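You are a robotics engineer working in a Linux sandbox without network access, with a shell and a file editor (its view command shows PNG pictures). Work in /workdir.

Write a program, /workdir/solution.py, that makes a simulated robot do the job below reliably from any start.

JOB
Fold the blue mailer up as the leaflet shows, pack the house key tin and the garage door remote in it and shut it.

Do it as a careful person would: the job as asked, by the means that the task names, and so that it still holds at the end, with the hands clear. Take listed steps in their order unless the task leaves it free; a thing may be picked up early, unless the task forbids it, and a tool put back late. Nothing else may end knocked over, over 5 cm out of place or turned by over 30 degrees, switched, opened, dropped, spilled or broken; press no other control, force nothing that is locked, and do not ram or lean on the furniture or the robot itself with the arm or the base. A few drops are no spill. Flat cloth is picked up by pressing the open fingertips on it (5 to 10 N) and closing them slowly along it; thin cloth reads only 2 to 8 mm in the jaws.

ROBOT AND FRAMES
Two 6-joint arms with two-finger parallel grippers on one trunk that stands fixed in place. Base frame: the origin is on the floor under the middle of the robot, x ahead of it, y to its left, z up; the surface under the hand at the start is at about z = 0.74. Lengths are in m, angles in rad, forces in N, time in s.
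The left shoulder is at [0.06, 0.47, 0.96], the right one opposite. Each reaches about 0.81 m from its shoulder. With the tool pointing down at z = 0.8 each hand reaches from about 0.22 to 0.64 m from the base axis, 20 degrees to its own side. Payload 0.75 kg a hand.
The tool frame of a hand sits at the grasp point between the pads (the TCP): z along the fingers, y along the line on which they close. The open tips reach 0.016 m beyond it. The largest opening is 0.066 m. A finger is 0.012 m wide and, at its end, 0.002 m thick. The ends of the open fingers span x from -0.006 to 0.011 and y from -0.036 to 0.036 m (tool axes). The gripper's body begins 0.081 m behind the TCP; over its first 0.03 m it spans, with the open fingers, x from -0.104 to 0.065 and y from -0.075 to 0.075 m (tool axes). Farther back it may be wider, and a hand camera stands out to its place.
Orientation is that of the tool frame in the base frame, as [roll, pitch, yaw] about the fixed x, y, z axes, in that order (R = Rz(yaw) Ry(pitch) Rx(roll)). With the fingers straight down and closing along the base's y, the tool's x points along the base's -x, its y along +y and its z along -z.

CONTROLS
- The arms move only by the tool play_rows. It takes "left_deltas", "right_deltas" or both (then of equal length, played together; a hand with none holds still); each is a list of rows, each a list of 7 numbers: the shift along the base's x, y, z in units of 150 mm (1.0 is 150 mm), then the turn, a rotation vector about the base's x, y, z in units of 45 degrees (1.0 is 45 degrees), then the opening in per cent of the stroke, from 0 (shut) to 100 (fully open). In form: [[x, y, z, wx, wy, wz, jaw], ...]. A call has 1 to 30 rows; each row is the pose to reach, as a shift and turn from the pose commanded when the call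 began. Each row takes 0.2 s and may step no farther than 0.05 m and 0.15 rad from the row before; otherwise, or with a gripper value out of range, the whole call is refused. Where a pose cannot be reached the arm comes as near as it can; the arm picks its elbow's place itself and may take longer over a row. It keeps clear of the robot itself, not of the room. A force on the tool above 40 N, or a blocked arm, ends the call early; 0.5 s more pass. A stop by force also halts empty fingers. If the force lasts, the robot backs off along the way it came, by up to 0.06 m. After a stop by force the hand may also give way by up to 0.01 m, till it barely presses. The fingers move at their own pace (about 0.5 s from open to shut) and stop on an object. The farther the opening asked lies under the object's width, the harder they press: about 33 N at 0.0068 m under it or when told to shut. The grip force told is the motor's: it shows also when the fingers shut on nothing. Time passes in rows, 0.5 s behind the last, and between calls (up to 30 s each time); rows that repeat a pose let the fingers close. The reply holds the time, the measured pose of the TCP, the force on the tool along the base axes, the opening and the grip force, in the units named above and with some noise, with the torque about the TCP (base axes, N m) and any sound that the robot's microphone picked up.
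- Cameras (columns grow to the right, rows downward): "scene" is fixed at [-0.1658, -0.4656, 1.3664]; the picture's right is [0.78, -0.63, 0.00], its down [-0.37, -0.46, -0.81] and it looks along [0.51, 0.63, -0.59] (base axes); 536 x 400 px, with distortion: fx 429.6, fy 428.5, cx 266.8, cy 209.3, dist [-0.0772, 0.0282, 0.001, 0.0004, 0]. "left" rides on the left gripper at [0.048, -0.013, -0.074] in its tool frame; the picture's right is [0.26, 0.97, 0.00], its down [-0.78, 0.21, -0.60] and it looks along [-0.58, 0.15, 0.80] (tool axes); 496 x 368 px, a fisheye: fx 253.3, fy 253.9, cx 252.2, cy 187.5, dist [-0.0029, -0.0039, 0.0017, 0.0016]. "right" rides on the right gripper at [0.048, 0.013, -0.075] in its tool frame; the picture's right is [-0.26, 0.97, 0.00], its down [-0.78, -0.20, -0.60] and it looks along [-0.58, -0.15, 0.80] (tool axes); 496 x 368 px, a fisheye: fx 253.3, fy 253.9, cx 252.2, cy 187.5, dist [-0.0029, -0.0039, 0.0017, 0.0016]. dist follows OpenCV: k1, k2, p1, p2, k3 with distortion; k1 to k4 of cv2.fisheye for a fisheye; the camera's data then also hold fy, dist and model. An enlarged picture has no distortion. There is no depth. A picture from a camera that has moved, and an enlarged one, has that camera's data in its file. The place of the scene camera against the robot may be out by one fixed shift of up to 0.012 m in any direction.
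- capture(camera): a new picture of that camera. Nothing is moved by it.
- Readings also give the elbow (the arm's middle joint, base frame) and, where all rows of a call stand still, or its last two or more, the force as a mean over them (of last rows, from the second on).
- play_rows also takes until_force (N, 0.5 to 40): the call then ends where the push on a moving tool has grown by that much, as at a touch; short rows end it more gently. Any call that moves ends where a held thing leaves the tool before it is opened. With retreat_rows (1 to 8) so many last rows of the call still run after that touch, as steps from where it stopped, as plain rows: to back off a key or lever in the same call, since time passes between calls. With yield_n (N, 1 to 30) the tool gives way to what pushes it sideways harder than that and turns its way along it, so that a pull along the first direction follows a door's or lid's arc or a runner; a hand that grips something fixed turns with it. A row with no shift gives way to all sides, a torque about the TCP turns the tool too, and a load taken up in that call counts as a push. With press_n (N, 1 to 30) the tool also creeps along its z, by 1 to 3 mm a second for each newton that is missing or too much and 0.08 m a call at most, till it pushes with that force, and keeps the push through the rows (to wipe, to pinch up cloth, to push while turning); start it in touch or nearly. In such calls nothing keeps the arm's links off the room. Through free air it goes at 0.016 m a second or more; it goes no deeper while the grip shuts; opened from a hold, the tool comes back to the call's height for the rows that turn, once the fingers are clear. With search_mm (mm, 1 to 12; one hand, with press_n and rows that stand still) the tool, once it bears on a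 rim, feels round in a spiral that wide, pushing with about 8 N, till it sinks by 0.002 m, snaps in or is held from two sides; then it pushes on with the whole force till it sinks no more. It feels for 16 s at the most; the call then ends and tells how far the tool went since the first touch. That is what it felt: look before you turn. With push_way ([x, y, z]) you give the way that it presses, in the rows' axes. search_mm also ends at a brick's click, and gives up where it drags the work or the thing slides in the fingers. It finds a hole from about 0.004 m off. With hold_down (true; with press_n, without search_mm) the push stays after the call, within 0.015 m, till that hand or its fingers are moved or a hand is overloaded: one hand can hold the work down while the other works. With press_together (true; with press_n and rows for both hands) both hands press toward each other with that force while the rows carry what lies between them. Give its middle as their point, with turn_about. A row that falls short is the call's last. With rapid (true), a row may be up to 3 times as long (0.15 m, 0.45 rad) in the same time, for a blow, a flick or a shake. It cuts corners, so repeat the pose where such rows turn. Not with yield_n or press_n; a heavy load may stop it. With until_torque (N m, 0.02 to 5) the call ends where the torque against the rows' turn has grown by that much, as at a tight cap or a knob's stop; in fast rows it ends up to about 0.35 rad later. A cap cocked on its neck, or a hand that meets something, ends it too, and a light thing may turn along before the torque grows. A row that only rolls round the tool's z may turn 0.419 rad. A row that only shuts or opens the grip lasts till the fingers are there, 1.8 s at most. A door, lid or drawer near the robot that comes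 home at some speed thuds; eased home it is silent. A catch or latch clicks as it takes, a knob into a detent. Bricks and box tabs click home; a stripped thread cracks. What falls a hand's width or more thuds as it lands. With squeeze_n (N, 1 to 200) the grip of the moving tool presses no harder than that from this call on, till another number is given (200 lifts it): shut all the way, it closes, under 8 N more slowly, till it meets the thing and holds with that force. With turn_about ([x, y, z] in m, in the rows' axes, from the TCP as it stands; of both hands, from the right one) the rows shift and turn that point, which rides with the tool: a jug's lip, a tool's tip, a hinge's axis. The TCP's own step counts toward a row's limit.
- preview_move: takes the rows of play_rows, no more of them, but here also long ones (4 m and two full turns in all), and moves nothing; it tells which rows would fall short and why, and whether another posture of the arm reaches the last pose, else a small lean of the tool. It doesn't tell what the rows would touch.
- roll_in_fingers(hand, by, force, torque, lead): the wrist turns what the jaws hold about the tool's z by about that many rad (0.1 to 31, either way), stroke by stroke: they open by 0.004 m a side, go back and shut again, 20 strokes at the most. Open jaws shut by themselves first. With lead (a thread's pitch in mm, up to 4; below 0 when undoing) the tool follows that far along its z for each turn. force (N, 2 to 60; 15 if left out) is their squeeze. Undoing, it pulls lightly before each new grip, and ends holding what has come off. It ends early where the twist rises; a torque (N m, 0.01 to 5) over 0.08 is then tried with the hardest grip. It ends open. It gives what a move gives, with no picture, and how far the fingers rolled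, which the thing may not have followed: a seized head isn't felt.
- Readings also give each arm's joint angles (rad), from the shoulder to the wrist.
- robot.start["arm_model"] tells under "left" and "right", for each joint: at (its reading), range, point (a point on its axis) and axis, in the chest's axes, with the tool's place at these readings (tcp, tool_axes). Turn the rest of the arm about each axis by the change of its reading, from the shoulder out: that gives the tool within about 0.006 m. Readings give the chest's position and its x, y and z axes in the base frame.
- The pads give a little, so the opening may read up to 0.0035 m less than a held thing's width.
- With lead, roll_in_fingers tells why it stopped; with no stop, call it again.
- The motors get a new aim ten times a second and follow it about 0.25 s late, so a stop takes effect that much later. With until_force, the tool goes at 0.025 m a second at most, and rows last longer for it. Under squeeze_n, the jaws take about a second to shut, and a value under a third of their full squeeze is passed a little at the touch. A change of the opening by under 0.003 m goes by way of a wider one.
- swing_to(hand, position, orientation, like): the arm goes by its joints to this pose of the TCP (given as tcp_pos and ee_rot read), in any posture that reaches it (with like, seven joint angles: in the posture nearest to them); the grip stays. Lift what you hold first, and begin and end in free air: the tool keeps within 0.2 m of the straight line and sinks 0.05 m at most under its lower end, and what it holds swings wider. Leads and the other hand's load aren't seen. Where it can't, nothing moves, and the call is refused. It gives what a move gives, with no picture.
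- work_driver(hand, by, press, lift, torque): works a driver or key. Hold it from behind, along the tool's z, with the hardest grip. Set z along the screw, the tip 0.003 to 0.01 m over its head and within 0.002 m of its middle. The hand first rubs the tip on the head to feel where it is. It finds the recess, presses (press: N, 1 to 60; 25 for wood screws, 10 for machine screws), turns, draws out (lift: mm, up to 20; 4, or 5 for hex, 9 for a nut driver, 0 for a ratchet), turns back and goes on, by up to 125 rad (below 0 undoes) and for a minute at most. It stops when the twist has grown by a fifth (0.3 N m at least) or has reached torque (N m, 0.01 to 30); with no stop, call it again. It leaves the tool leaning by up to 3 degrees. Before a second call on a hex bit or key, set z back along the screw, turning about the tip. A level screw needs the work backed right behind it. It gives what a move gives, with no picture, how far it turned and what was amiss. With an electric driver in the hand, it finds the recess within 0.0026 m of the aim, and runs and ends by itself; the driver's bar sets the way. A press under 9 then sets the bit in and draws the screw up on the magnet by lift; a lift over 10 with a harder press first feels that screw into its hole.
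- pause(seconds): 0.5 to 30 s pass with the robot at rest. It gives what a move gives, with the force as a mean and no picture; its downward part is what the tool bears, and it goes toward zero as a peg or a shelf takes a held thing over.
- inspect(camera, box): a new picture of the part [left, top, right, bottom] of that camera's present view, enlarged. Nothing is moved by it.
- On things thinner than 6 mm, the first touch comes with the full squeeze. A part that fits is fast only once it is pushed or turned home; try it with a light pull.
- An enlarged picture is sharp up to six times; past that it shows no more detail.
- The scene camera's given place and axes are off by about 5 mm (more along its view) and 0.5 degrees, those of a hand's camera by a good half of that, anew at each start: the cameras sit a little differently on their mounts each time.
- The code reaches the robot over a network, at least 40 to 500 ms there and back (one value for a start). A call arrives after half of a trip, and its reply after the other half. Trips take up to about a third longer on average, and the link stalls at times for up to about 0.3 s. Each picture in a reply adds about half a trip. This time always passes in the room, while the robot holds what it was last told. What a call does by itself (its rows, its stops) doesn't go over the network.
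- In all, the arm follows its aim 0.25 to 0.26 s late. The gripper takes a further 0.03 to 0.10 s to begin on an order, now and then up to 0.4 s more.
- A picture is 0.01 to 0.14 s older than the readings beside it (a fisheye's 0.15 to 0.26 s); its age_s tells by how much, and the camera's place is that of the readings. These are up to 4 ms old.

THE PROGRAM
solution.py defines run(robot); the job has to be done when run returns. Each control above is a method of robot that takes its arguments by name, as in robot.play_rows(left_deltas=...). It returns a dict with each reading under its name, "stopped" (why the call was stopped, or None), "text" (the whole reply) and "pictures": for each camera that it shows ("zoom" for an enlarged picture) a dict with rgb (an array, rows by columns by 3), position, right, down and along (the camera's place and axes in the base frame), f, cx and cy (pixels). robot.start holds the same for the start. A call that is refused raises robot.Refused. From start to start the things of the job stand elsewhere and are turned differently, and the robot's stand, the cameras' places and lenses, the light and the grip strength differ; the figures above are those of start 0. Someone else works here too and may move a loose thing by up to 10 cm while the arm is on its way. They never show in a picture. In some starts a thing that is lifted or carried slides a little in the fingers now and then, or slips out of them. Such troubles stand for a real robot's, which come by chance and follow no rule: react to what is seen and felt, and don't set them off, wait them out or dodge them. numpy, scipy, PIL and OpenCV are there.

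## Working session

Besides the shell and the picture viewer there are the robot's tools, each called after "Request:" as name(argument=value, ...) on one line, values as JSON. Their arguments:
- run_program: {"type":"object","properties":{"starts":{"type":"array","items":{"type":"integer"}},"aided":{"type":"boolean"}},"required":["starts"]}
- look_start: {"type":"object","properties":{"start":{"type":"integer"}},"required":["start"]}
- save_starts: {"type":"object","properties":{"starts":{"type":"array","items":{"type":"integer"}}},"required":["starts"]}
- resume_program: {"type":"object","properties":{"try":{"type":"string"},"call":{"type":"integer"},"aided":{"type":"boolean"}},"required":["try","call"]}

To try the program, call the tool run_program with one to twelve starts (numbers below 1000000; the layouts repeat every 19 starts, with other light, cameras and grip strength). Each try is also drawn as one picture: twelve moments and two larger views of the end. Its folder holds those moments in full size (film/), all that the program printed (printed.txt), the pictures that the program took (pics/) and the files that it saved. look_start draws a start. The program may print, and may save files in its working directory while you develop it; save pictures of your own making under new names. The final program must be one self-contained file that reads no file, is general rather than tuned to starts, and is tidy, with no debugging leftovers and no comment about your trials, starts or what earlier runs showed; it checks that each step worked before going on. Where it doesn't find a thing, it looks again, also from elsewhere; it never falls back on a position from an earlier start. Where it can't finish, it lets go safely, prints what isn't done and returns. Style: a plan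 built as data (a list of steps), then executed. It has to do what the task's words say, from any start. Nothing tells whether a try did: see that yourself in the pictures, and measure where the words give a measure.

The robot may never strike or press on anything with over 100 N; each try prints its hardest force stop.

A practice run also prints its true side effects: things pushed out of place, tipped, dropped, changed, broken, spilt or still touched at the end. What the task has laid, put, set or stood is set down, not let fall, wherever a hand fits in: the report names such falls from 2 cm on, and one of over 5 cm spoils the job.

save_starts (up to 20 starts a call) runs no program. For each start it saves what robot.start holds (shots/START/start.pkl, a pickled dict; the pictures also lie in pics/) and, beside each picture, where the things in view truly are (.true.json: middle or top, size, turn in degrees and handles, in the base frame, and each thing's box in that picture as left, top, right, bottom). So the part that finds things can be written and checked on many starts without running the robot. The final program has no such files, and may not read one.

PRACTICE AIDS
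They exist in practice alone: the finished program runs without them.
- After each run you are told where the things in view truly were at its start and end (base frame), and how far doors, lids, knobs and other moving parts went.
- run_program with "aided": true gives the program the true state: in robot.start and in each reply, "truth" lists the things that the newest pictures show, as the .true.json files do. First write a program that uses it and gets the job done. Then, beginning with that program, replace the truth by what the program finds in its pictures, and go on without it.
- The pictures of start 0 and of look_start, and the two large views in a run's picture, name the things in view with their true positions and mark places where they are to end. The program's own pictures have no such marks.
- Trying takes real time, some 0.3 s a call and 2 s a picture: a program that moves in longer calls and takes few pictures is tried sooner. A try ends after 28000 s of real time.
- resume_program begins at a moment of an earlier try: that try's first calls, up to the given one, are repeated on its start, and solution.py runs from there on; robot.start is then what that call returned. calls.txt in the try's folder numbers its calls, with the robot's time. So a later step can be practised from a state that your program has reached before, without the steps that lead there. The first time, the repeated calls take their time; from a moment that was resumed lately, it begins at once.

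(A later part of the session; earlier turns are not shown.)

```bash
cd /workdir; ls; ls src dev runs
```

```text
dev
pics
runs
shots
solution.py
src
start0
dev:
dbg.py
dry.py
dry1.py
e1.py
e2.py
e3.py
e4.py
e5.py
e6.py
e7.py
e8.py
e9.py
kin.py
lib0.py
lib1.py
mont.py
ortho.py
pnp.py

runs:
002_start6
003_start6
004_start12
005_start11
006_start11
007_start11
008_start11
009_start11
010_start11
011_start11
012_start11
013_start11
014_start11
015_start11
016_start11
017_start11
018_start11
019_start11

src:
a_geom.py
b_arm.py
Hinge limit ~140deg. rest 72 after brief 139, 77/80/82 after repeated pressing at limit; 15s hold at 66-75deg adds 3deg. Reverse bending also sets (0.5*(d-5)). Base must be held near the hinge or finger friction lifts it. Replays of long contact sequences diverge (resume inexact).
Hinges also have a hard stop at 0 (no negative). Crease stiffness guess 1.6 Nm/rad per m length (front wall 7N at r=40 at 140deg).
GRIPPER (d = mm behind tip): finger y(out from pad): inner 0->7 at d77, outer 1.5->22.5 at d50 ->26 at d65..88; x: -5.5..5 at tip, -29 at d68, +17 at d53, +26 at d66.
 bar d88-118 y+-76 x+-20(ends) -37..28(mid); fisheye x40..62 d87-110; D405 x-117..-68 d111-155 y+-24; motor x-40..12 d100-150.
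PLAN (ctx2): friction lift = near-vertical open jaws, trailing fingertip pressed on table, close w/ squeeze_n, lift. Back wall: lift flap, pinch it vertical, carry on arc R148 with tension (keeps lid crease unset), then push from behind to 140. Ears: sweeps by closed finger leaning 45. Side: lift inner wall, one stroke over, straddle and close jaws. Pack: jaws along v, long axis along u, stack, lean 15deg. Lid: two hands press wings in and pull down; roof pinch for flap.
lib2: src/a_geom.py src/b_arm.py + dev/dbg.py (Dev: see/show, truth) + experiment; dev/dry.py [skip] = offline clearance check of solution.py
```

```bash
cd /workdir; cat src/a_geom.py src/b_arm.py dev/dbg.py
```

```text
import cv2
import numpy as np
from scipy.ndimage import map_coordinates
from scipy.optimize import least_squares
from scipy.spatial.transform import Rotation

# Lengths are in mm and angles in degrees, except for joint angles (rad).
# World: the robot's base frame with z = 0 on the table.
# Mailer frame: origin under the middle of its base, u toward the lid, v to the left.
TABLE = np.array([0.0, 0.0, 740.0])
HANDS = ("left", "right")


class Trouble(Exception):
    """A step did not work."""


# ---------------------------------------------------------------- geometry

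def vec(*x):
    return np.array(x, float)


def heading(az):
    return vec(np.cos(np.radians(az)), np.sin(np.radians(az)), 0)


def rodrigues(w):
    return cv2.Rodrigues(np.asarray(w, float))[0]


def rotvec(R):
    return Rotation.from_matrix(R).as_rotvec()


def spin(axis, angle):
    return rodrigues(np.asarray(axis, float) * np.radians(angle))


def rz(angle):
    return spin((0, 0, 1), angle)


def wrap(angle):
    return (angle + 180) % 360 - 180


def tool(face, *leans):
    """Fingers down, hand camera on the side `face`; each (azimuth, angle) leans the tips that way."""
    R = rz(face) @ np.diag([1.0, -1.0, -1.0])
    for az, angle in leans:
        R = spin(heading(az - 90), angle) @ R
    return R


def between(tip, R, way, gap):
    """Where the middle between the fingertips is when the finger that closes along `way` is at `tip`."""
    return np.asarray(tip, float) + R[:, 1] * np.sign(R[:, 1] @ way) * gap / 2


# ---------------------------------------------------------------- the mailer

def mirrored(half):
    return half + [(u, -v) for u, v in half[::-1] if v]


def build_panels():
    """name: (parent, a point on its crease, the azimuth in which it lies from there, outline on the flat blank)"""
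    panels = {
        "base": (None, (0, 0), 0, mirrored([(-46.5, 83.2), (46.5, 83.2)])),
        "front": ("base", (-46.5, 0), 180, mirrored(
            [(-93, 0), (-94.5, 5.5), (-98.5, 9.5), (-104.3, 11), (-104.3, 80.8), (-46.5, 80.8)])),
        "back": ("base", (46.5, 0), 0, mirrored([(46.5, 80.8), (104.4, 80.8)])),
        "lid": ("back", (104.4, 0), 0, mirrored([(104.4, 72), (194.4, 72)])),
        "flap": ("lid", (194.4, 0), 0, mirrored(
            [(194.4, 67.3), (223.7, 67.3), (232, 65.4), (239.6, 61), (244.3, 53.7), (246, 45.5)])),
    }
    ear = [(102.3, 80.8), (101, 97.5), (86.5, 122.2), (53.5, 122.2), (49.7, 118), (49.7, 80.8)]
    sides = {
        "front ear": ("front", 80.8, [(-u, v) for u, v in ear]),
        "back ear": ("back", 80.8, ear),
        "outer": ("base", 83.2, [(-48, 83.2), (-48, 141.5), (48, 141.5), (48, 83.2)]),
        "top": ("%s outer", 141.5, [(-44.2, 141.5), (-44, 148.2), (44, 148.2), (44.2, 141.5)]),
        "inner": ("%s top", 148.2, [(-44, 148.2), (-41, 204), (41, 204), (44, 148.2)]),
        "wing": ("lid", 72, [(107.3, 72), (108.3, 80.7), (111.3, 88), (117, 96.4), (125, 104.7), (134, 113),
                             (144.7, 120.8), (170, 120.8), (187.3, 72)]),
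    }
    for side, s in (("left", 1), ("right", -1)):
        for name, (parent, crease, outline) in sides.items():
            panels[side + " " + name] = (parent.replace("%s", side), (0, s * crease), 90 * s,
                                         [(u, s * v) for u, v in outline])
    return panels


PANELS = build_panels()
CARD = 3.0


def panel_poses(folds):
    """For each panel the turn and shift that take it from the flat blank to its folded place."""
    poses = {"base": (np.eye(3), np.zeros(3))}
    for name, (parent, point, az, _) in PANELS.items():
        if parent:
            R, t = poses[parent]
            E, pivot = spin(heading(az - 90), folds.get(name, 0.0)), vec(*point, CARD / 2)
            poses[name] = (R @ E, t + R @ (pivot - E @ pivot))
    return poses


def on_arc(name, radius, angle, along):
    """The point of a panel at `radius` from its crease and `along` it, when only that crease is folded."""
    _, point, az, _ = PANELS[name]
    out, a = heading(az), np.radians(angle)
    return vec(*point, CARD / 2) + np.abs(heading(az + 90)) * along + radius * (out * np.cos(a) + vec(0, 0, np.sin(a)))


class Frame:
    """A place and turn on the table."""

    def __init__(self, x=0.0, y=0.0, yaw=0.0):
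        self.origin, self.yaw, self.R = vec(x, y, 0), float(yaw), rz(yaw)

    def world(self, p):
        return np.asarray(p, float) @ self.R.T + self.origin

    def local(self, p):
        return (np.asarray(p, float) - self.origin) @ self.R


WORLD = Frame()


# ---------------------------------------------------------------- the arms

JOINTS = [0, 1, 3, 4, 5, 6]
PLAY = np.radians([0.27, 1.1, 0.5, 0.4, 0.35, 0.3])   # how far friction keeps each joint behind its aim
TIP = 16.0
WIDE = 66.0


class Arm:
    """One arm: q is read, `plan` is where it should be, `aim` is what it was told, `bias` the encoders' error."""

    def __init__(self, name, start):
        model, chest = start["arm_model"][name], np.array(start["chest position"])
        self.name = name
        self.rest = np.array(model["at"])[JOINTS]
        self.limits = np.array(model["range"])[JOINTS]
        self.points = (np.array(model["point"])[JOINTS] + chest) * 1000 - TABLE
        self.axes = np.array([a / np.linalg.norm(a) for a in np.array(model["axis"])[JOINTS]])
        self.tcp = (np.array(model["tcp"]) + chest) * 1000 - TABLE
        self.tool = Rotation.from_matrix(np.array(model["tool_axes"]).T).as_matrix()
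        self.bias = np.zeros(6)
        self.read(start)
        self.plan, self.aim, self.jaw = self.q.copy(), self.q.copy(), min(WIDE, self.gap)

    def read(self, reply):
        get = lambda key: np.array(reply[self.name + "_" + key])
        self.pose = get("tcp_pos") * 1000 - TABLE, Rotation.from_euler("xyz", get("ee_rot")).as_matrix()
        self.q = self.inverse(*self.pose, get("joint angles")[JOINTS])
        self.gap, self.force, self.grip = get("finger_gap") * 1000, get("ft_force"), get("finger_force")

    def chain(self, q):
        R, t, axes, points = np.eye(3), np.zeros(3), [], []
        for axis, point, turn in zip(self.axes, self.points, q - self.rest):
            axes.append(R @ axis)
            points.append(R @ point + t)
            E = rodrigues(axis * turn)
            t, R = t + R @ (point - E @ point), R @ E
        return R @ self.tcp + t, R @ self.tool, np.array(axes), np.array(points)

    def forward(self, q):
        return self.chain(q)[:2]

    def inverse(self, p, R, seed):
        q = np.array(seed, float)
        for _ in range(60):
            at, turn, axes, points = self.chain(q)
            J = np.r_[np.cross(axes, at - points).T / 1000, axes.T]
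            error = np.r_[(p - at) / 1000, rotvec(R @ turn.T)]
            step = np.linalg.solve(J.T @ J + 1e-5 * np.eye(6), J.T @ error)
            q += step / max(1, abs(step).max() / 0.3)
            if abs(step).max() < 1e-5:
                break
        return q

    def tip(self, q=None):
        """The true place of the middle between the fingertips, and the tool's true axes."""
        p, R = self.forward((self.q if q is None else q) + self.bias)
        return p + R[:, 2] * TIP, R

    def solve(self, p, R, seed=None):
        """Joint readings for a tip pose: near `seed`, or else in the usual posture."""
        if seed is not None:
            q = self.inverse(p - R[:, 2] * TIP, R, seed + self.bias)
        else:
            way = p - R[:, 2] * 200 - self.points[0]
            q = self.inverse(p - R[:, 2] * TIP, R, vec(np.arctan2(way[1], way[0]), 0.6, 1.3, 0, 0.9, 0))
            if q[4] < 0:
                q[3:] = q[3] + np.pi, -q[4], q[5] + np.pi
            q = (q + np.pi) % (2 * np.pi) - np.pi
        q = q - self.bias
        if np.linalg.norm(self.tip(q)[0] - p) > 0.5 or (q < self.limits[:, 0] + 0.02).any() \
                or (q > self.limits[:, 1] - 0.02).any():
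            raise Trouble("the %s hand cannot reach %s (joints %s)" % (self.name, p.round(), np.degrees(q).round()))
        return q

    def line(self, frame, waypoints, step, turn):
        """Rows (joints, opening) along straight lines through (tip, axes, opening); None keeps a value."""
        q, jaw, rows = self.plan, self.jaw, []
        p, R = self.tip(q)
        for waypoint in waypoints:
            to, axes, opening = (*waypoint, None, None)[:3]
            p1 = p if to is None else frame.world(to)
            R1 = R if axes is None else frame.R @ axes
            jaw1 = jaw if opening is None else opening
            w = rotvec(R1 @ R.T)
            n = max(1, int(np.ceil(max(np.linalg.norm(p1 - p) / step, np.degrees(np.linalg.norm(w)) / turn))))
            for k in np.arange(1, n + 1) / n:
                q = self.solve(p + (p1 - p) * k, rodrigues(w * k) @ R, q)
                rows.append((q, jaw + (jaw1 - jaw) * k))
            p, R, jaw = p1, R1, jaw1
        return rows

    def swing(self, start, p, R, jaw):
        """Rows that go by the joints from `start` to a tip pose."""
        goal = self.solve(p, R)
        for n in range(1, 200):
            path = [start + (goal - start) * k / n for k in range(n + 1)]
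            poses = [self.forward(q) for q in path]
            if all(np.linalg.norm(b[0] - a[0]) < 32 and np.linalg.norm(rotvec(b[1] @ a[1].T)) < 0.11
                   for a, b in zip(poses, poses[1:])):
                return [(q, jaw) for q in path[1:]]


class Hands:
    """Moves both arms, leading each joint by its play."""

    def __init__(self, robot):
        self.robot, self.reply = robot, robot.start
        self.arms = {hand: Arm(hand, robot.start) for hand in HANDS}
        self.frame = WORLD
        self.heard = ""

    def take(self, reply):
        self.reply = reply
        self.heard += reply.get("text", "")
        for arm in self.arms.values():
            arm.read(reply)
        return reply

    def play(self, paths, wait=0, free=False, **options):
        """Plays rows for one or both arms. After a `free` move the arms are taken to be where they were planned."""
        count = max(len(rows) for rows in paths.values()) + wait
        for first in range(0, count, 24):
            deltas = {}
            for hand, rows in paths.items():
                arm = self.arms[hand]
                p0, R0 = arm.forward(arm.aim)
                deltas[hand + "_deltas"] = []
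                for k in range(first, min(count, first + 24)):
                    q, arm.jaw = rows[min(k, len(rows) - 1)]
                    arm.aim = q + np.clip(arm.aim - arm.plan + (q - arm.plan) * 6, -PLAY, PLAY)
                    arm.plan = q
                    p, R = arm.forward(arm.aim)
                    row = [*(p - p0) / 150, *rotvec(R @ R0.T) / (np.pi / 4), min(100, arm.jaw / WIDE * 100)]
                    deltas[hand + "_deltas"].append([float(x) for x in row])
            reply = self.take(self.robot.play_rows(**deltas, **options))
            if reply["stopped"]:
                for hand in paths:
                    arm = self.arms[hand]
                    arm.plan, arm.aim = arm.q.copy(), arm.q.copy()
                raise Trouble(reply["stopped"])
        if free:
            for hand in paths:
                arm = self.arms[hand]
                arm.aim, arm.plan = arm.aim + arm.q - arm.plan, arm.q.copy()

    def go(self, ways, step=20, turn=5, **options):
        """ways: {hand: waypoints in the mailer's frame}"""
        self.play({hand: self.arms[hand].line(self.frame, w, step, turn) for hand, w in ways.items()}, **options)

    def swing(self, poses):
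        """poses: {hand: tip poses (tip, axes, opening) in free air, taken in turn}"""
        paths = {}
        for hand, stops in poses.items():
            arm, rows = self.arms[hand], []
            for p, R, jaw in stops:
                rows += arm.swing(rows[-1][0] if rows else arm.plan, self.frame.world(p), self.frame.R @ R, jaw)
            paths[hand] = rows
        self.play(paths, free=True)

    def at(self, hand):
        return self.frame.local(self.arms[hand].tip()[0])

    def planned(self, hand):
        arm = self.arms[hand]
        return self.frame.local(arm.tip(arm.plan)[0])

    def axes(self, hand):
        return self.frame.R.T @ self.arms[hand].tip()[1]

    def lag(self, hand):
        """How far something holds the tip off its planned place."""
        return self.at(hand) - self.planned(hand)

    def pause(self, seconds):
        self.take(self.robot.pause(seconds=seconds))


# ---------------------------------------------------------------- development helpers
import pickle,json
np.set_printoptions(precision=1,suppress=True,linewidth=200)
CAL11={'left':[-0.04,0.91,-0.52,-1.98,3.4,0.28],'right':[1.18,0,0.44,-2.45,-1.6,-0.14]}
def tname(n):
    n=n[12:].replace(' wall top',' top').replace(' wall','').replace('lid wing','wing').replace('tuck ',''); return n
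def short(n): return ''.join(w[0] for w in n.split()).upper() if ' ' in n else n
def dproject(c,P):
    d=((P+TABLE)/1000-np.array(c['position']))@np.array([c['right'],c['down'],c['along']]).T
    return np.array([c['f']*d[0]/d[2]+c['cx'],c['f']*d[1]/d[2]+c['cy']])
class Dev(Hands):
    def __init__(s,robot,start=11):
        Hands.__init__(s,robot); s.n=0; s.folds={}; s.seen={}; s.k=0
        for h in HANDS: s.arms[h].bias=np.radians(CAL11[h])
        s.scene=pickle.load(open('/workdir/shots/%d/start.pkl'%start,'rb'))['pictures']['scene']; s.dry=hasattr(robot,'dry')
        if s.dry: robot.dry=s
        s.truth(robot.start)
    def take(s,r):
        s.n+=1; Hands.take(s,r)
        for w in ('click','thud','crack'):
            if w in r.get('text',''): i=r['text'].find(w); print('   SOUND',s.n,r['text'][max(0,i-40):i+40].replace('\n',' '))
        return r
    def truth(s,r,frame=True):
        s.seen={}
        for t in r.get('truth') or []:
            if t['name']=='blue mailer':
                s.tilt=t['tilt']; s.true=Frame(t['centre'][0]*1000,t['centre'][1]*1000,wrap(t['yaw']+90))
                if frame: s.frame=s.true
                s.seen['base']=0
            elif 'now' in t and 'mailer' in t['name']: s.seen[tname(t['name'])]=t['now']
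            else: s.seen[t['name']]=t
        s.folds.update({k:v for k,v in s.seen.items() if k in PANELS})
    def see(s,tag='',P=(0,0,30),rad=170,cam='scene',frame=True,**expect):
        if s.dry:
            s.folds.update({k.replace('_',' '):v for k,v in expect.items()}); return
        if cam=='scene':
            c=s.scene; P=s.frame.world(P); uv=dproject(c,P); k=c['f']*rad/1000/np.linalg.norm((P+TABLE)/1000-c['position'])
            r=s.take(s.robot.inspect(camera='scene',box=[int(x) for x in (max(0,uv[0]-k*1.33),max(0,uv[1]-k),min(536,uv[0]+k*1.33),min(400,uv[1]+k))])); pic=r['pictures']['zoom']
        else: r=s.take(s.robot.capture(camera=cam)); pic=r['pictures'][cam]
        old=dict(s.folds); s.truth(r,frame); s.k+=1
        name='%02d%s'%(s.k,tag); cv2.imwrite(name+'.png',pic['rgb'][...,::-1])
        if cam!='scene': pickle.dump((pic,{k:v for k,v in r.items() if k!='pictures'}),open(name+'.pkl','wb'))
        t=s.true
        print('#%d'%s.n,name,' '.join('%s=%.0f'%(short(k),v) for k,v in sorted(s.seen.items()) if k in PANELS and abs(v-old.get(k,0))>0.9),('@%.0f,%.0f,%.0f'%(*t.origin[:2],t.yaw)+(' tilt %d'%s.tilt if s.tilt else '')) if 'base' in s.seen else '')
    def show(s,h,tag=''):
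        if s.dry: return
        a=s.arms[h]; print('#%d'%s.n,tag,h[0],s.at(h),'lag',s.lag(h),'F',(s.frame.R.T@a.force).round().astype(int),'gap %.1f'%a.gap)
```

```bash
cd /workdir; cat dev/dry.py; cat dev/pnp.py; cat dev/kin.py
```

```text
"""dry run of solution.py with ideal arms; reports clearances"""
import sys,pickle,numpy as np,os,runpy
from scipy.spatial import cKDTree
from scipy.spatial.transform import Rotation as Rot
import cv2
M=runpy.run_path('/workdir/solution.py'); os.makedirs('/tmp/dry',exist_ok=True); os.chdir('/tmp/dry')
def loft(levels,step=4):
    P=[]
    for (d0,*a),(d1,*b) in zip(levels,levels[1:]):
        for k in np.linspace(0,1,int((d1-d0)/step)+2):
            x0,x1,y0,y1=np.array(a)*(1-k)+np.array(b)*k; d=d0+(d1-d0)*k
            xs=np.linspace(x0,x1,int((x1-x0)/step)+2); ys=np.linspace(y0,y1,int((y1-y0)/step)+2)
            if (d==levels[0][0] or d==levels[-1][0]): P+=[(x,y,-d) for x in xs for y in ys]
            else: P+=[(x,y,-d) for x in xs for y in (y0,y1)]+[(x,y,-d) for x in (x0,x1) for y in ys]
    return np.array(P)
def bx(d0,d1,*a): return loft([(d0,*a),(d1,*a)],7)
FING=loft([(0,-6,6,0,2),(50,-23,21,4.5,22.5),(66,-29,26,6,26),(77,-27,24,7,26),(88,-20,20,7,26)])
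def parts(h,jaw):
    fy=-13 if h=='left' else 13
    return {'finger':np.r_[FING+[0,jaw/2,0],(FING+[0,jaw/2,0])*[1,-1,1]],**BODY,'cube':CUBE+[0,fy,0]}
BODY={'bar':np.r_[bx(88,118,-21,21,-76,76),bx(100,120,-37,28,-35,35)],'d405':np.r_[bx(111,155,-117,-68,-24,24),bx(128,150,-68,-40,-12,12)],'wrist':np.r_[bx(100,150,-40,14,-18,18),bx(150,225,-31,31,-31,31)]}
CUBE=np.r_[bx(87,110,40,62,-11,11),bx(98,106,20,40,-4,4)]
def cloud(arm,q,jaw):
    p,R=arm.tip(q); C={k:v@R.T+p for k,v in parts(arm.name,jaw).items()}
    _,_,A,P=arm.chain(q+arm.bias); w=p-R[:,2]*200; e=P[2]; ax=A[3]*np.sign(A[3]@(w-e)); L=(w-e)@ax
    n=np.cross(ax,[0,0,1]); n/=np.linalg.norm(n); m=np.cross(ax,n)
    C['forearm']=np.array([w-ax*s+32*(n*np.cos(t)+m*np.sin(t)) for s in np.arange(0,L,12) for t in np.arange(0,6.28,0.52)])
    return C
def pdist(P,name,pose):
    R,t=pose; Q=(P-t)@R; dz=abs(Q[:,2]-1.5)-1.5; poly=np.array(M['PANELS'][name][3],float)
    near=(dz<12)&(Q[:,:2]>poly.min(0)-12).all(1)&(Q[:,:2]<poly.max(0)+12).all(1)
    if not near.any(): return 99
    Q=Q[near]; dz=dz[near]; c=poly.astype('f4')
    e=np.array([max(0,-cv2.pointPolygonTest(c,(float(x),float(y)),True)) for x,y in Q[:,:2]])
    return np.where(e>0,np.hypot(e,np.maximum(dz,0)),dz).min()
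def clearances(g,Q,J,hands):
    C={h:cloud(g.arms[h],Q[h],J[h]) for h in Q}; out={}; poses=M['panel_poses'](g.folds)
    for h in hands:
        for k,P in C[h].items():
            if k!='finger': out[h[0]+'.'+k+'/table']=P[:,2].min()
            out[h[0]+'.'+k+'/stand']=np.hypot(np.maximum(P[:,0]-180,0),np.maximum(P[:,2]-117,0)).min()-8
            out[h[0]+'.'+k+'/leaflet']=np.hypot(np.maximum((650+P[:,2]*0.35-P[:,0])*0.94,0),np.maximum(abs(P[:,1]-110)-230,0)).min()-8
            L=g.frame.local(P)
            if L[:,2].min()<215:
                for n in poses:
                    if k=='finger' and abs(poses[n][0][2,2]-1)<1e-3 and poses[n][1][2]<1: continue
                    out[h[0]+'.'+k+'/'+M['short'](n)]=pdist(L,n,poses[n])+(3 if k=='finger' else 0)
    for k,P in C['left'].items():
        T=cKDTree(P)
        for m,S in C['right'].items(): out['l.%s/r.%s'%(k,m)]=min(99,T.query(S,distance_upper_bound=30)[0].min())-8
    return out
class Mock:
    dry=None
    class Refused(Exception): pass
    def __init__(s):
        s.start=pickle.load(open('/workdir/shots/11/start.pkl','rb')); s.r=dict(s.start,text='',stopped=None); s.t=0; s.q=None
    def play_rows(s,**k):
        g=s.dry; s.r=dict(s.r); hs=[h for h in g.arms if h+'_deltas' in k]; n=len(k[hs[0]+'_deltas']); worst={}; s.t+=n*.2+.7
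        if s.q is None: s.q={h:a.q.copy() for h,a in g.arms.items()}; s.aim={h:a.q.copy() for h,a in g.arms.items()}; s.j={h:66 for h in g.arms}
        P0={h:g.arms[h].forward(s.aim[h]) for h in hs}; qs={h:[] for h in hs}; last={h:np.zeros(6) for h in hs}
        for i in range(n):
            for h in hs:
                a=g.arms[h]; w=np.array(k[h+'_deltas'][i]); p=P0[h][0]+w[:3]*150; R=Rot.from_rotvec(w[3:6]*np.pi/4).as_matrix()@P0[h][1]
                if np.linalg.norm(w[:3]-last[h][:3])*150>50 or (Rot.from_rotvec(w[3:6]*np.pi/4)*Rot.from_rotvec(last[h][3:6]*np.pi/4).inv()).magnitude()>.15: print('   ROW TOO LONG',h,i)
                last[h]=w; s.aim[h]=a.inverse(p,R,s.aim[h]); s.q[h]=np.clip(s.q[h],s.aim[h]-M['PLAY'],s.aim[h]+M['PLAY']); s.j[h]=w[6]*.66; qs[h].append(np.degrees(s.q[h]))
            if g.n>=SKIP and (i%2==0 or i==n-1):
                for key,v in clearances(g,s.q,s.j,hs).items():
                    if v<worst.get(key,(99,))[0]: worst[key]=(v,i+1)
        note=''
        for h in hs:
            p,R=g.arms[h].forward(s.q[h]); s.r[h+'_tcp_pos']=(p+M['TABLE'])/1000; s.r[h+'_ee_rot']=Rot.from_matrix(R).as_euler('xyz'); s.r[h+'_joint angles']=np.insert(s.q[h],2,0); s.r[h+'_finger_gap']=s.j[h]/1000
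            Q=np.array(qs[h])
            if Q[:,4].min()<16 or abs(Q[:,[3,5]]).max()>163 or Q[:,1].max()>66 or Q[:,2].min()<14: note+=' %s q%s q5min %.0f'%(h[0],Q[-1].round().astype(int),Q[:,4].min())
        bad=' '.join('%s=%.0f@%d'%(k,*v) for k,v in worst.items() if v[0]<4)
        if (bad or note) and g.n>=SKIP:
            f=sys._getframe()
            while f.f_code.co_name in ('play_rows','play','go','swing'): f=f.f_back
            print('#%d %s:%d (%d rows)'%(g.n+1,f.f_code.co_name,f.f_lineno,n),note,bad)
        return s.r
    def pause(s,seconds): s.t+=seconds; return s.r
if __name__=='__main__':
    SKIP=int(sys.argv[1]) if len(sys.argv)>1 else 0
    m=Mock(); M['run'](m); print('time %.0f s, %d calls'%(m.t,m.dry.n))
import sys; sys.path.insert(0,'/workdir/dev')
from lib0 import *
from scipy.ndimage import map_coordinates
HALF=[(-93,0),(-94.5,5.5),(-98.5,9.5),(-104,11),(-104.3,80.8),(-102.3,80.8),(-101,97.5),(-86.5,122.2),(-53.5,122.2),(-49.7,118),(-49.7,89),(-48,89),(-48,142),(-44.2,142),(-41,204),(-10,204),(-8.5,207),(8.5,207),(10,204),(41,204),(44.2,142),(48,142),(48,89),(49.7,89),(49.7,118),(53.5,122.2),(86.5,122.2),(101,97.5),(102.3,80.8),(104.6,80.8),(104.6,73),(107.3,73),(108.3,80.7),(111.3,88),(117,96.4),(125,104.7),(134,113),(144.7,120.8),(170,120.8),(187.3,73),(194.3,73),(194.3,67.3),(223.7,67.3),(232,65.4),(239.6,61),(244.3,53.7),(246,45.5),(246,0)]
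POLY=np.array(HALF+[(u,-v) for u,v in HALF[-2:0:-1]])/1000
def samples(poly,step=0.004):
    P=[];N=[]
    for a,b in zip(poly,np.roll(poly,-1,0)):
        L=np.linalg.norm(b-a)
        if L<0.006: continue
        t=(b-a)/L; n=max(1,int((L-0.002)/step))
        for s in (np.arange(n)+.5)/n: P.append(a+t*(0.001+s*(L-0.002))); N.append([-t[1],t[0]])
    return np.array(P),np.array(N)
SP,SN=samples(POLY)
def camof(pic): return np.array(pic['position'],float),Rot.from_matrix(np.array([pic['right'],pic['down'],pic['along']]).T).as_matrix()
def withpose(pic,p,R): return {**pic,'position':p,'right':R[:,0],'down':R[:,1],'along':R[:,2]}
def fit(pic,c,yaw,draw=None):
    im=cv2.GaussianBlur(pic['rgb'].astype('f4'),(0,0),0.7); D=im[...,0]-im[...,2]; S=im[...,0]+im[...,2]+10
    Rb=rz(yaw); P=np.c_[SP,np.zeros(len(SP))]@Rb.T+[c[0],c[1],0]; N=np.c_[SN,np.zeros(len(SN))]@Rb.T; T=np.cross([0,0,1],N)
    p,R=camof(pic); H,W=D.shape
    for rad in (40,30,20,12,8,5,4,4):
        P[:,2]=np.where(((p-P)*N).sum(1)>0,0.740,0.743)
        cam=withpose(pic,p,R); uv=project(cam,P); t=project(cam,P+T*1e-3)-uv; n=np.c_[t[:,1],-t[:,0]]; n/=np.linalg.norm(n,axis=1)[:,None]
        n*=np.sign(((project(cam,P+N*1e-3)-uv)*n).sum(1))[:,None]
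        s=np.arange(-rad-3,rad+3.1,0.5); X=uv[:,None]+s[None,:,None]*n[:,None]
        d=map_coordinates(D,[X[...,1],X[...,0]],order=1,cval=0); q=d/map_coordinates(S,[X[...,1],X[...,0]],order=1,cval=1e3)
        ok=(q[:,:-12]<-0.12)&(q[:,12:]>0.15)&(d[:,12:]>25); mid=(d[:,:-12]+d[:,12:])/2
        sc=np.where(ok,(d[:,8:-4]-d[:,4:-8])*np.exp(-(s[6:-6]/rad)**2),0); k=sc.argmax(1); i=np.arange(len(k)); good=sc[i,k]>0
        off=s[6:-6][k]+np.clip((mid[i,k]-d[:,6:-6][i,k])/np.maximum((d[:,8:-4]-d[:,4:-8])[i,k]/2,1),-1,1)
        tgt=uv+off[:,None]*n
        if good.sum()<15: return None
        for it in range(4):
            f=lambda x:((project(withpose(pic,p+x[:3],Rot.from_rotvec(x[3:]).as_matrix()@R),P[good])-tgt[good])*n[good]).sum(1)
            r=f(np.zeros(6)); J=np.array([(f(e*1e-5)-r)/1e-5 for e in np.eye(6)]).T
            w=1/(1+(r/max(0.6,rad/6))**2); A=J.T@(J*w[:,None])
            x=-np.linalg.solve(A+np.diag([1/.02**2]*3+[1/.1**2]*3)*(rad/4)**2,J.T@(w*r)); p=p+x[:3]; R=Rot.from_rotvec(x[3:]).as_matrix()@R
    if draw:
        o=cv2.resize(pic['rgb'][...,::-1],None,fx=2,fy=2)
        for a,g in zip(project(withpose(pic,p,R),P),good): cv2.circle(o,(int(a[0]*2+1),int(a[1]*2+1)),1,(0,255,0) if g else (0,0,255),-1)
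        cv2.imwrite(draw,o)
    return p,R,int((abs(r)<1).sum()),np.median(abs(r)),np.sqrt(np.diag(np.linalg.inv(A)))
if __name__=='__main__':
    import glob
    out={}
    for f in sorted(glob.glob('runs/005*/left*.pkl')+glob.glob('runs/005*/right*.pkl')):
        pic,r,cmd,tr=pickle.load(open(f,'rb')); h='left' if 'left' in f else 'right'
        res=fit(pic,[0.37,0.053],-7,'/tmp/'+f.split('/')[-1][:-3]+'png')
        if res is None: print(f,None); continue
        p,R,n,m,sd=res; p0,R0=camof(pic); dR=R@R0.T; tcp=np.array(r[h+'_tcp_pos']); t=p+dR@(tcp-p0)
        print(f[-11:-4],n,round(m,2),'dTCP',((t-tcp)*1000).round(1),'dR',np.degrees(Rot.from_matrix(dR).as_rotvec()).round(1),'sd',(sd[:3]*1000).round(1),np.round(r[h+'_joint angles'],2)[[0,1,3,4,5,6]])
        out[f]=(h,r[h+'_joint angles'],tcp,r[h+'_ee_rot'],t,dR,sd,n)
    pickle.dump(out,open('/tmp/cal.pkl','wb'))
import sys; sys.path.insert(0,'/workdir/dev')
from lib0 import *
IDX=[0,1,3,4,5,6]
class Kin:
    def __init__(s,m,chest):
        s.q0=np.array(m['at'])[IDX]; s.pt=np.array(m['point'])[IDX]+chest; s.ax=np.array(m['axis'])[IDX]; s.ax/=np.linalg.norm(s.ax,axis=1)[:,None]
        s.tcp=np.array(m['tcp'])+chest; s.R=Rot.from_matrix(np.array(m['tool_axes']).T).as_matrix(); s.lim=np.array(m['range'])[IDX]
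    def fk(s,q,full=False):
        R=np.eye(3); t=np.zeros(3); A=[];P=[]
        for i in range(6):
            A.append(R@s.ax[i]); P.append(R@s.pt[i]+t)
            E=Rot.from_rotvec(s.ax[i]*(q[i]-s.q0[i])).as_matrix(); t=t+R@(s.pt[i]-E@s.pt[i]); R=R@E
        p=R@s.tcp+t
        return (p,R@s.R,np.array(A),np.array(P)) if full else (p,R@s.R)
    def jac(s,q):
        p,R,A,P=s.fk(q,True); return np.r_[np.cross(A,p-P).T,A.T]
    def ik(s,p,R,q):
        q=np.array(q,float)
        for i in range(30):
            a,B=s.fk(q); e=np.r_[p-a,Rot.from_matrix(R@B.T).as_rotvec()]; J=s.jac(q)
            d=np.linalg.solve(J.T@J+1e-6*np.eye(6),J.T@e); q+=d/max(1,abs(d).max()/0.3)
            if abs(d).max()<1e-6: break
        return q
    def grav(s,q):
        p,R,A,P=s.fk(q,True)
        ms=[(1,0.8,(P[1]+P[2])/2),(2,0.35,P[2]+(P[4]-P[2])*0.35),(3,0.4,P[2]+(P[4]-P[2])*0.85),(4,0.12,P[4]+R[:,2]*0.04),(5,0.7,P[4]+R[:,2]*0.11-R[:,0]*0.012)]
        return np.array([sum(np.cross(c-P[i],[0,0,-9.81*m])@A[i] for k,m,c in ms if k>=i) for i in range(6)])
if __name__=='__main__':
    from scipy.optimize import least_squares
    import glob
    st=pickle.load(open('runs/005_start11/start.pkl','rb')); cal=pickle.load(open('/tmp/cal.pkl','rb'))
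    for h in ('left','right'):
        K=Kin(st['arm_model'][h],np.array(st['chest position'])); D=[(f,)+v for f,v in cal.items() if v[0]==h]
        Q=[np.array(d[2])[IDX] for d in D]
        print('fk err',np.abs([K.fk(q)[0]-d[3] for q,d in zip(Q,D)]).max(0)*1000)
        prev=None
        for q,d in list(zip(Q,D))[:(20 if h=='left' else 12)]:
            pic,r,cmd,tr=pickle.load(open(d[0],'rb')); qc=K.ik(*cmd[h],q)
            if prev is not None and h=='left': print('move',np.degrees(qc-prev).round(0),'q-qc',np.degrees(q-qc).round(2),'g',K.grav(q).round(2))
            prev=qc
        for mode in range(3):
            def res(x):
                o=[]
                for q,d in zip(Q,D):
                    g=K.grav(q); qt=q+x[:6]+(mode>0)*x[12:18]*g+(mode>1)*x[18:24]*np.tanh(g/0.05); p,R=K.fk(qt); p0,R0=K.fk(q)
                    p=p+R@x[6:9]; R=R@Rot.from_rotvec(x[9:12]).as_matrix()
                    o.append(np.r_[(p-p0-(d[5]-d[3])-x[24:27])*1000,Rot.from_matrix(R@R0.T@d[6].T).as_rotvec()*200])
                return np.r_[np.ravel(o),x[:6]/.05,x[6:9]/.003,x[9:12]/.01,x[12:24]/.05,x[24:27]/.0005]
            x=least_squares(res,np.zeros(27),loss='soft_l1').x; r=res(x)[:len(Q)*6].reshape(-1,6)
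            print(h,mode,'rms',r.std(0).round(2),'off',np.degrees(x[:6]).round(2),'cam',(x[6:9]*1000).round(1),np.degrees(x[9:12]).round(2),'comp',np.degrees(x[12:18]).round(2),'bl',np.degrees(x[18:24]).round(2))
```

View /workdir/start0/pics/000_scene.png

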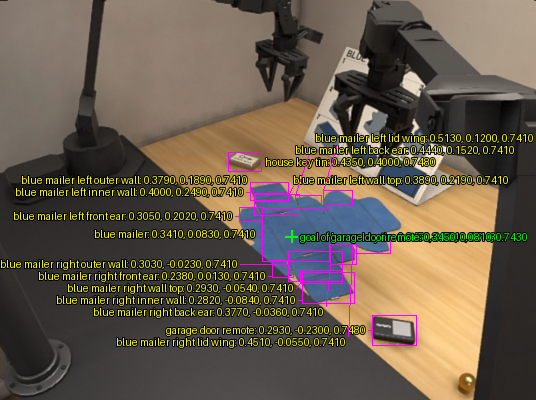

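```bash
cd /workdir; ls pics shots/11 shots/11/pics; python3 -c "
import json
for t in json.load(open('shots/11/pics/000_scene.true.json')): print(t)
" | cut -c1-330; cat dev/e9.py
```

```text
pics:
m0.png
m1.png
ortho_raw.png

shots/11:
pics
start.pkl

shots/11/pics:
000_left.json
000_left.png
000_left.true.json
000_right.json
000_right.png
000_right.true.json
000_scene.json
000_scene.png
000_scene.true.json
time_s
things

def run(robot):
    g=Rig(robot,CAL11); g.c=np.array([0.37,0.0,0.74]); g.B=np.eye(3)
    c=g.scene; print(c['position'])
    P=np.array([100,50,90.]); d=g.c+P/1000-c['position']; d/=np.linalg.norm(d)
    z=np.array([0.3,0.95,-0.1]); z-=d*(z@d); z/=np.linalg.norm(z)
    g.go(left=[((0,400,250),)],right=[((60,-20,150),tool(70,40,0))],free=True)
    for k,(x,j) in enumerate([(d,66),(d,0),(np.cross(z,d),0)]):
        R=np.array([x,np.cross(z,x),z]).T
        g.go(right=[(P,R,j)],hold=3,free=True)
        for n,(back,rad) in enumerate(((40,60),(110,130))):
            pic=None; g.zoom(P-z*back,rad,'f%d%d'%(k,n)); pickle.dump(g.arm['right'].tip(),open('tip%d.pkl'%k,'wb'))
```

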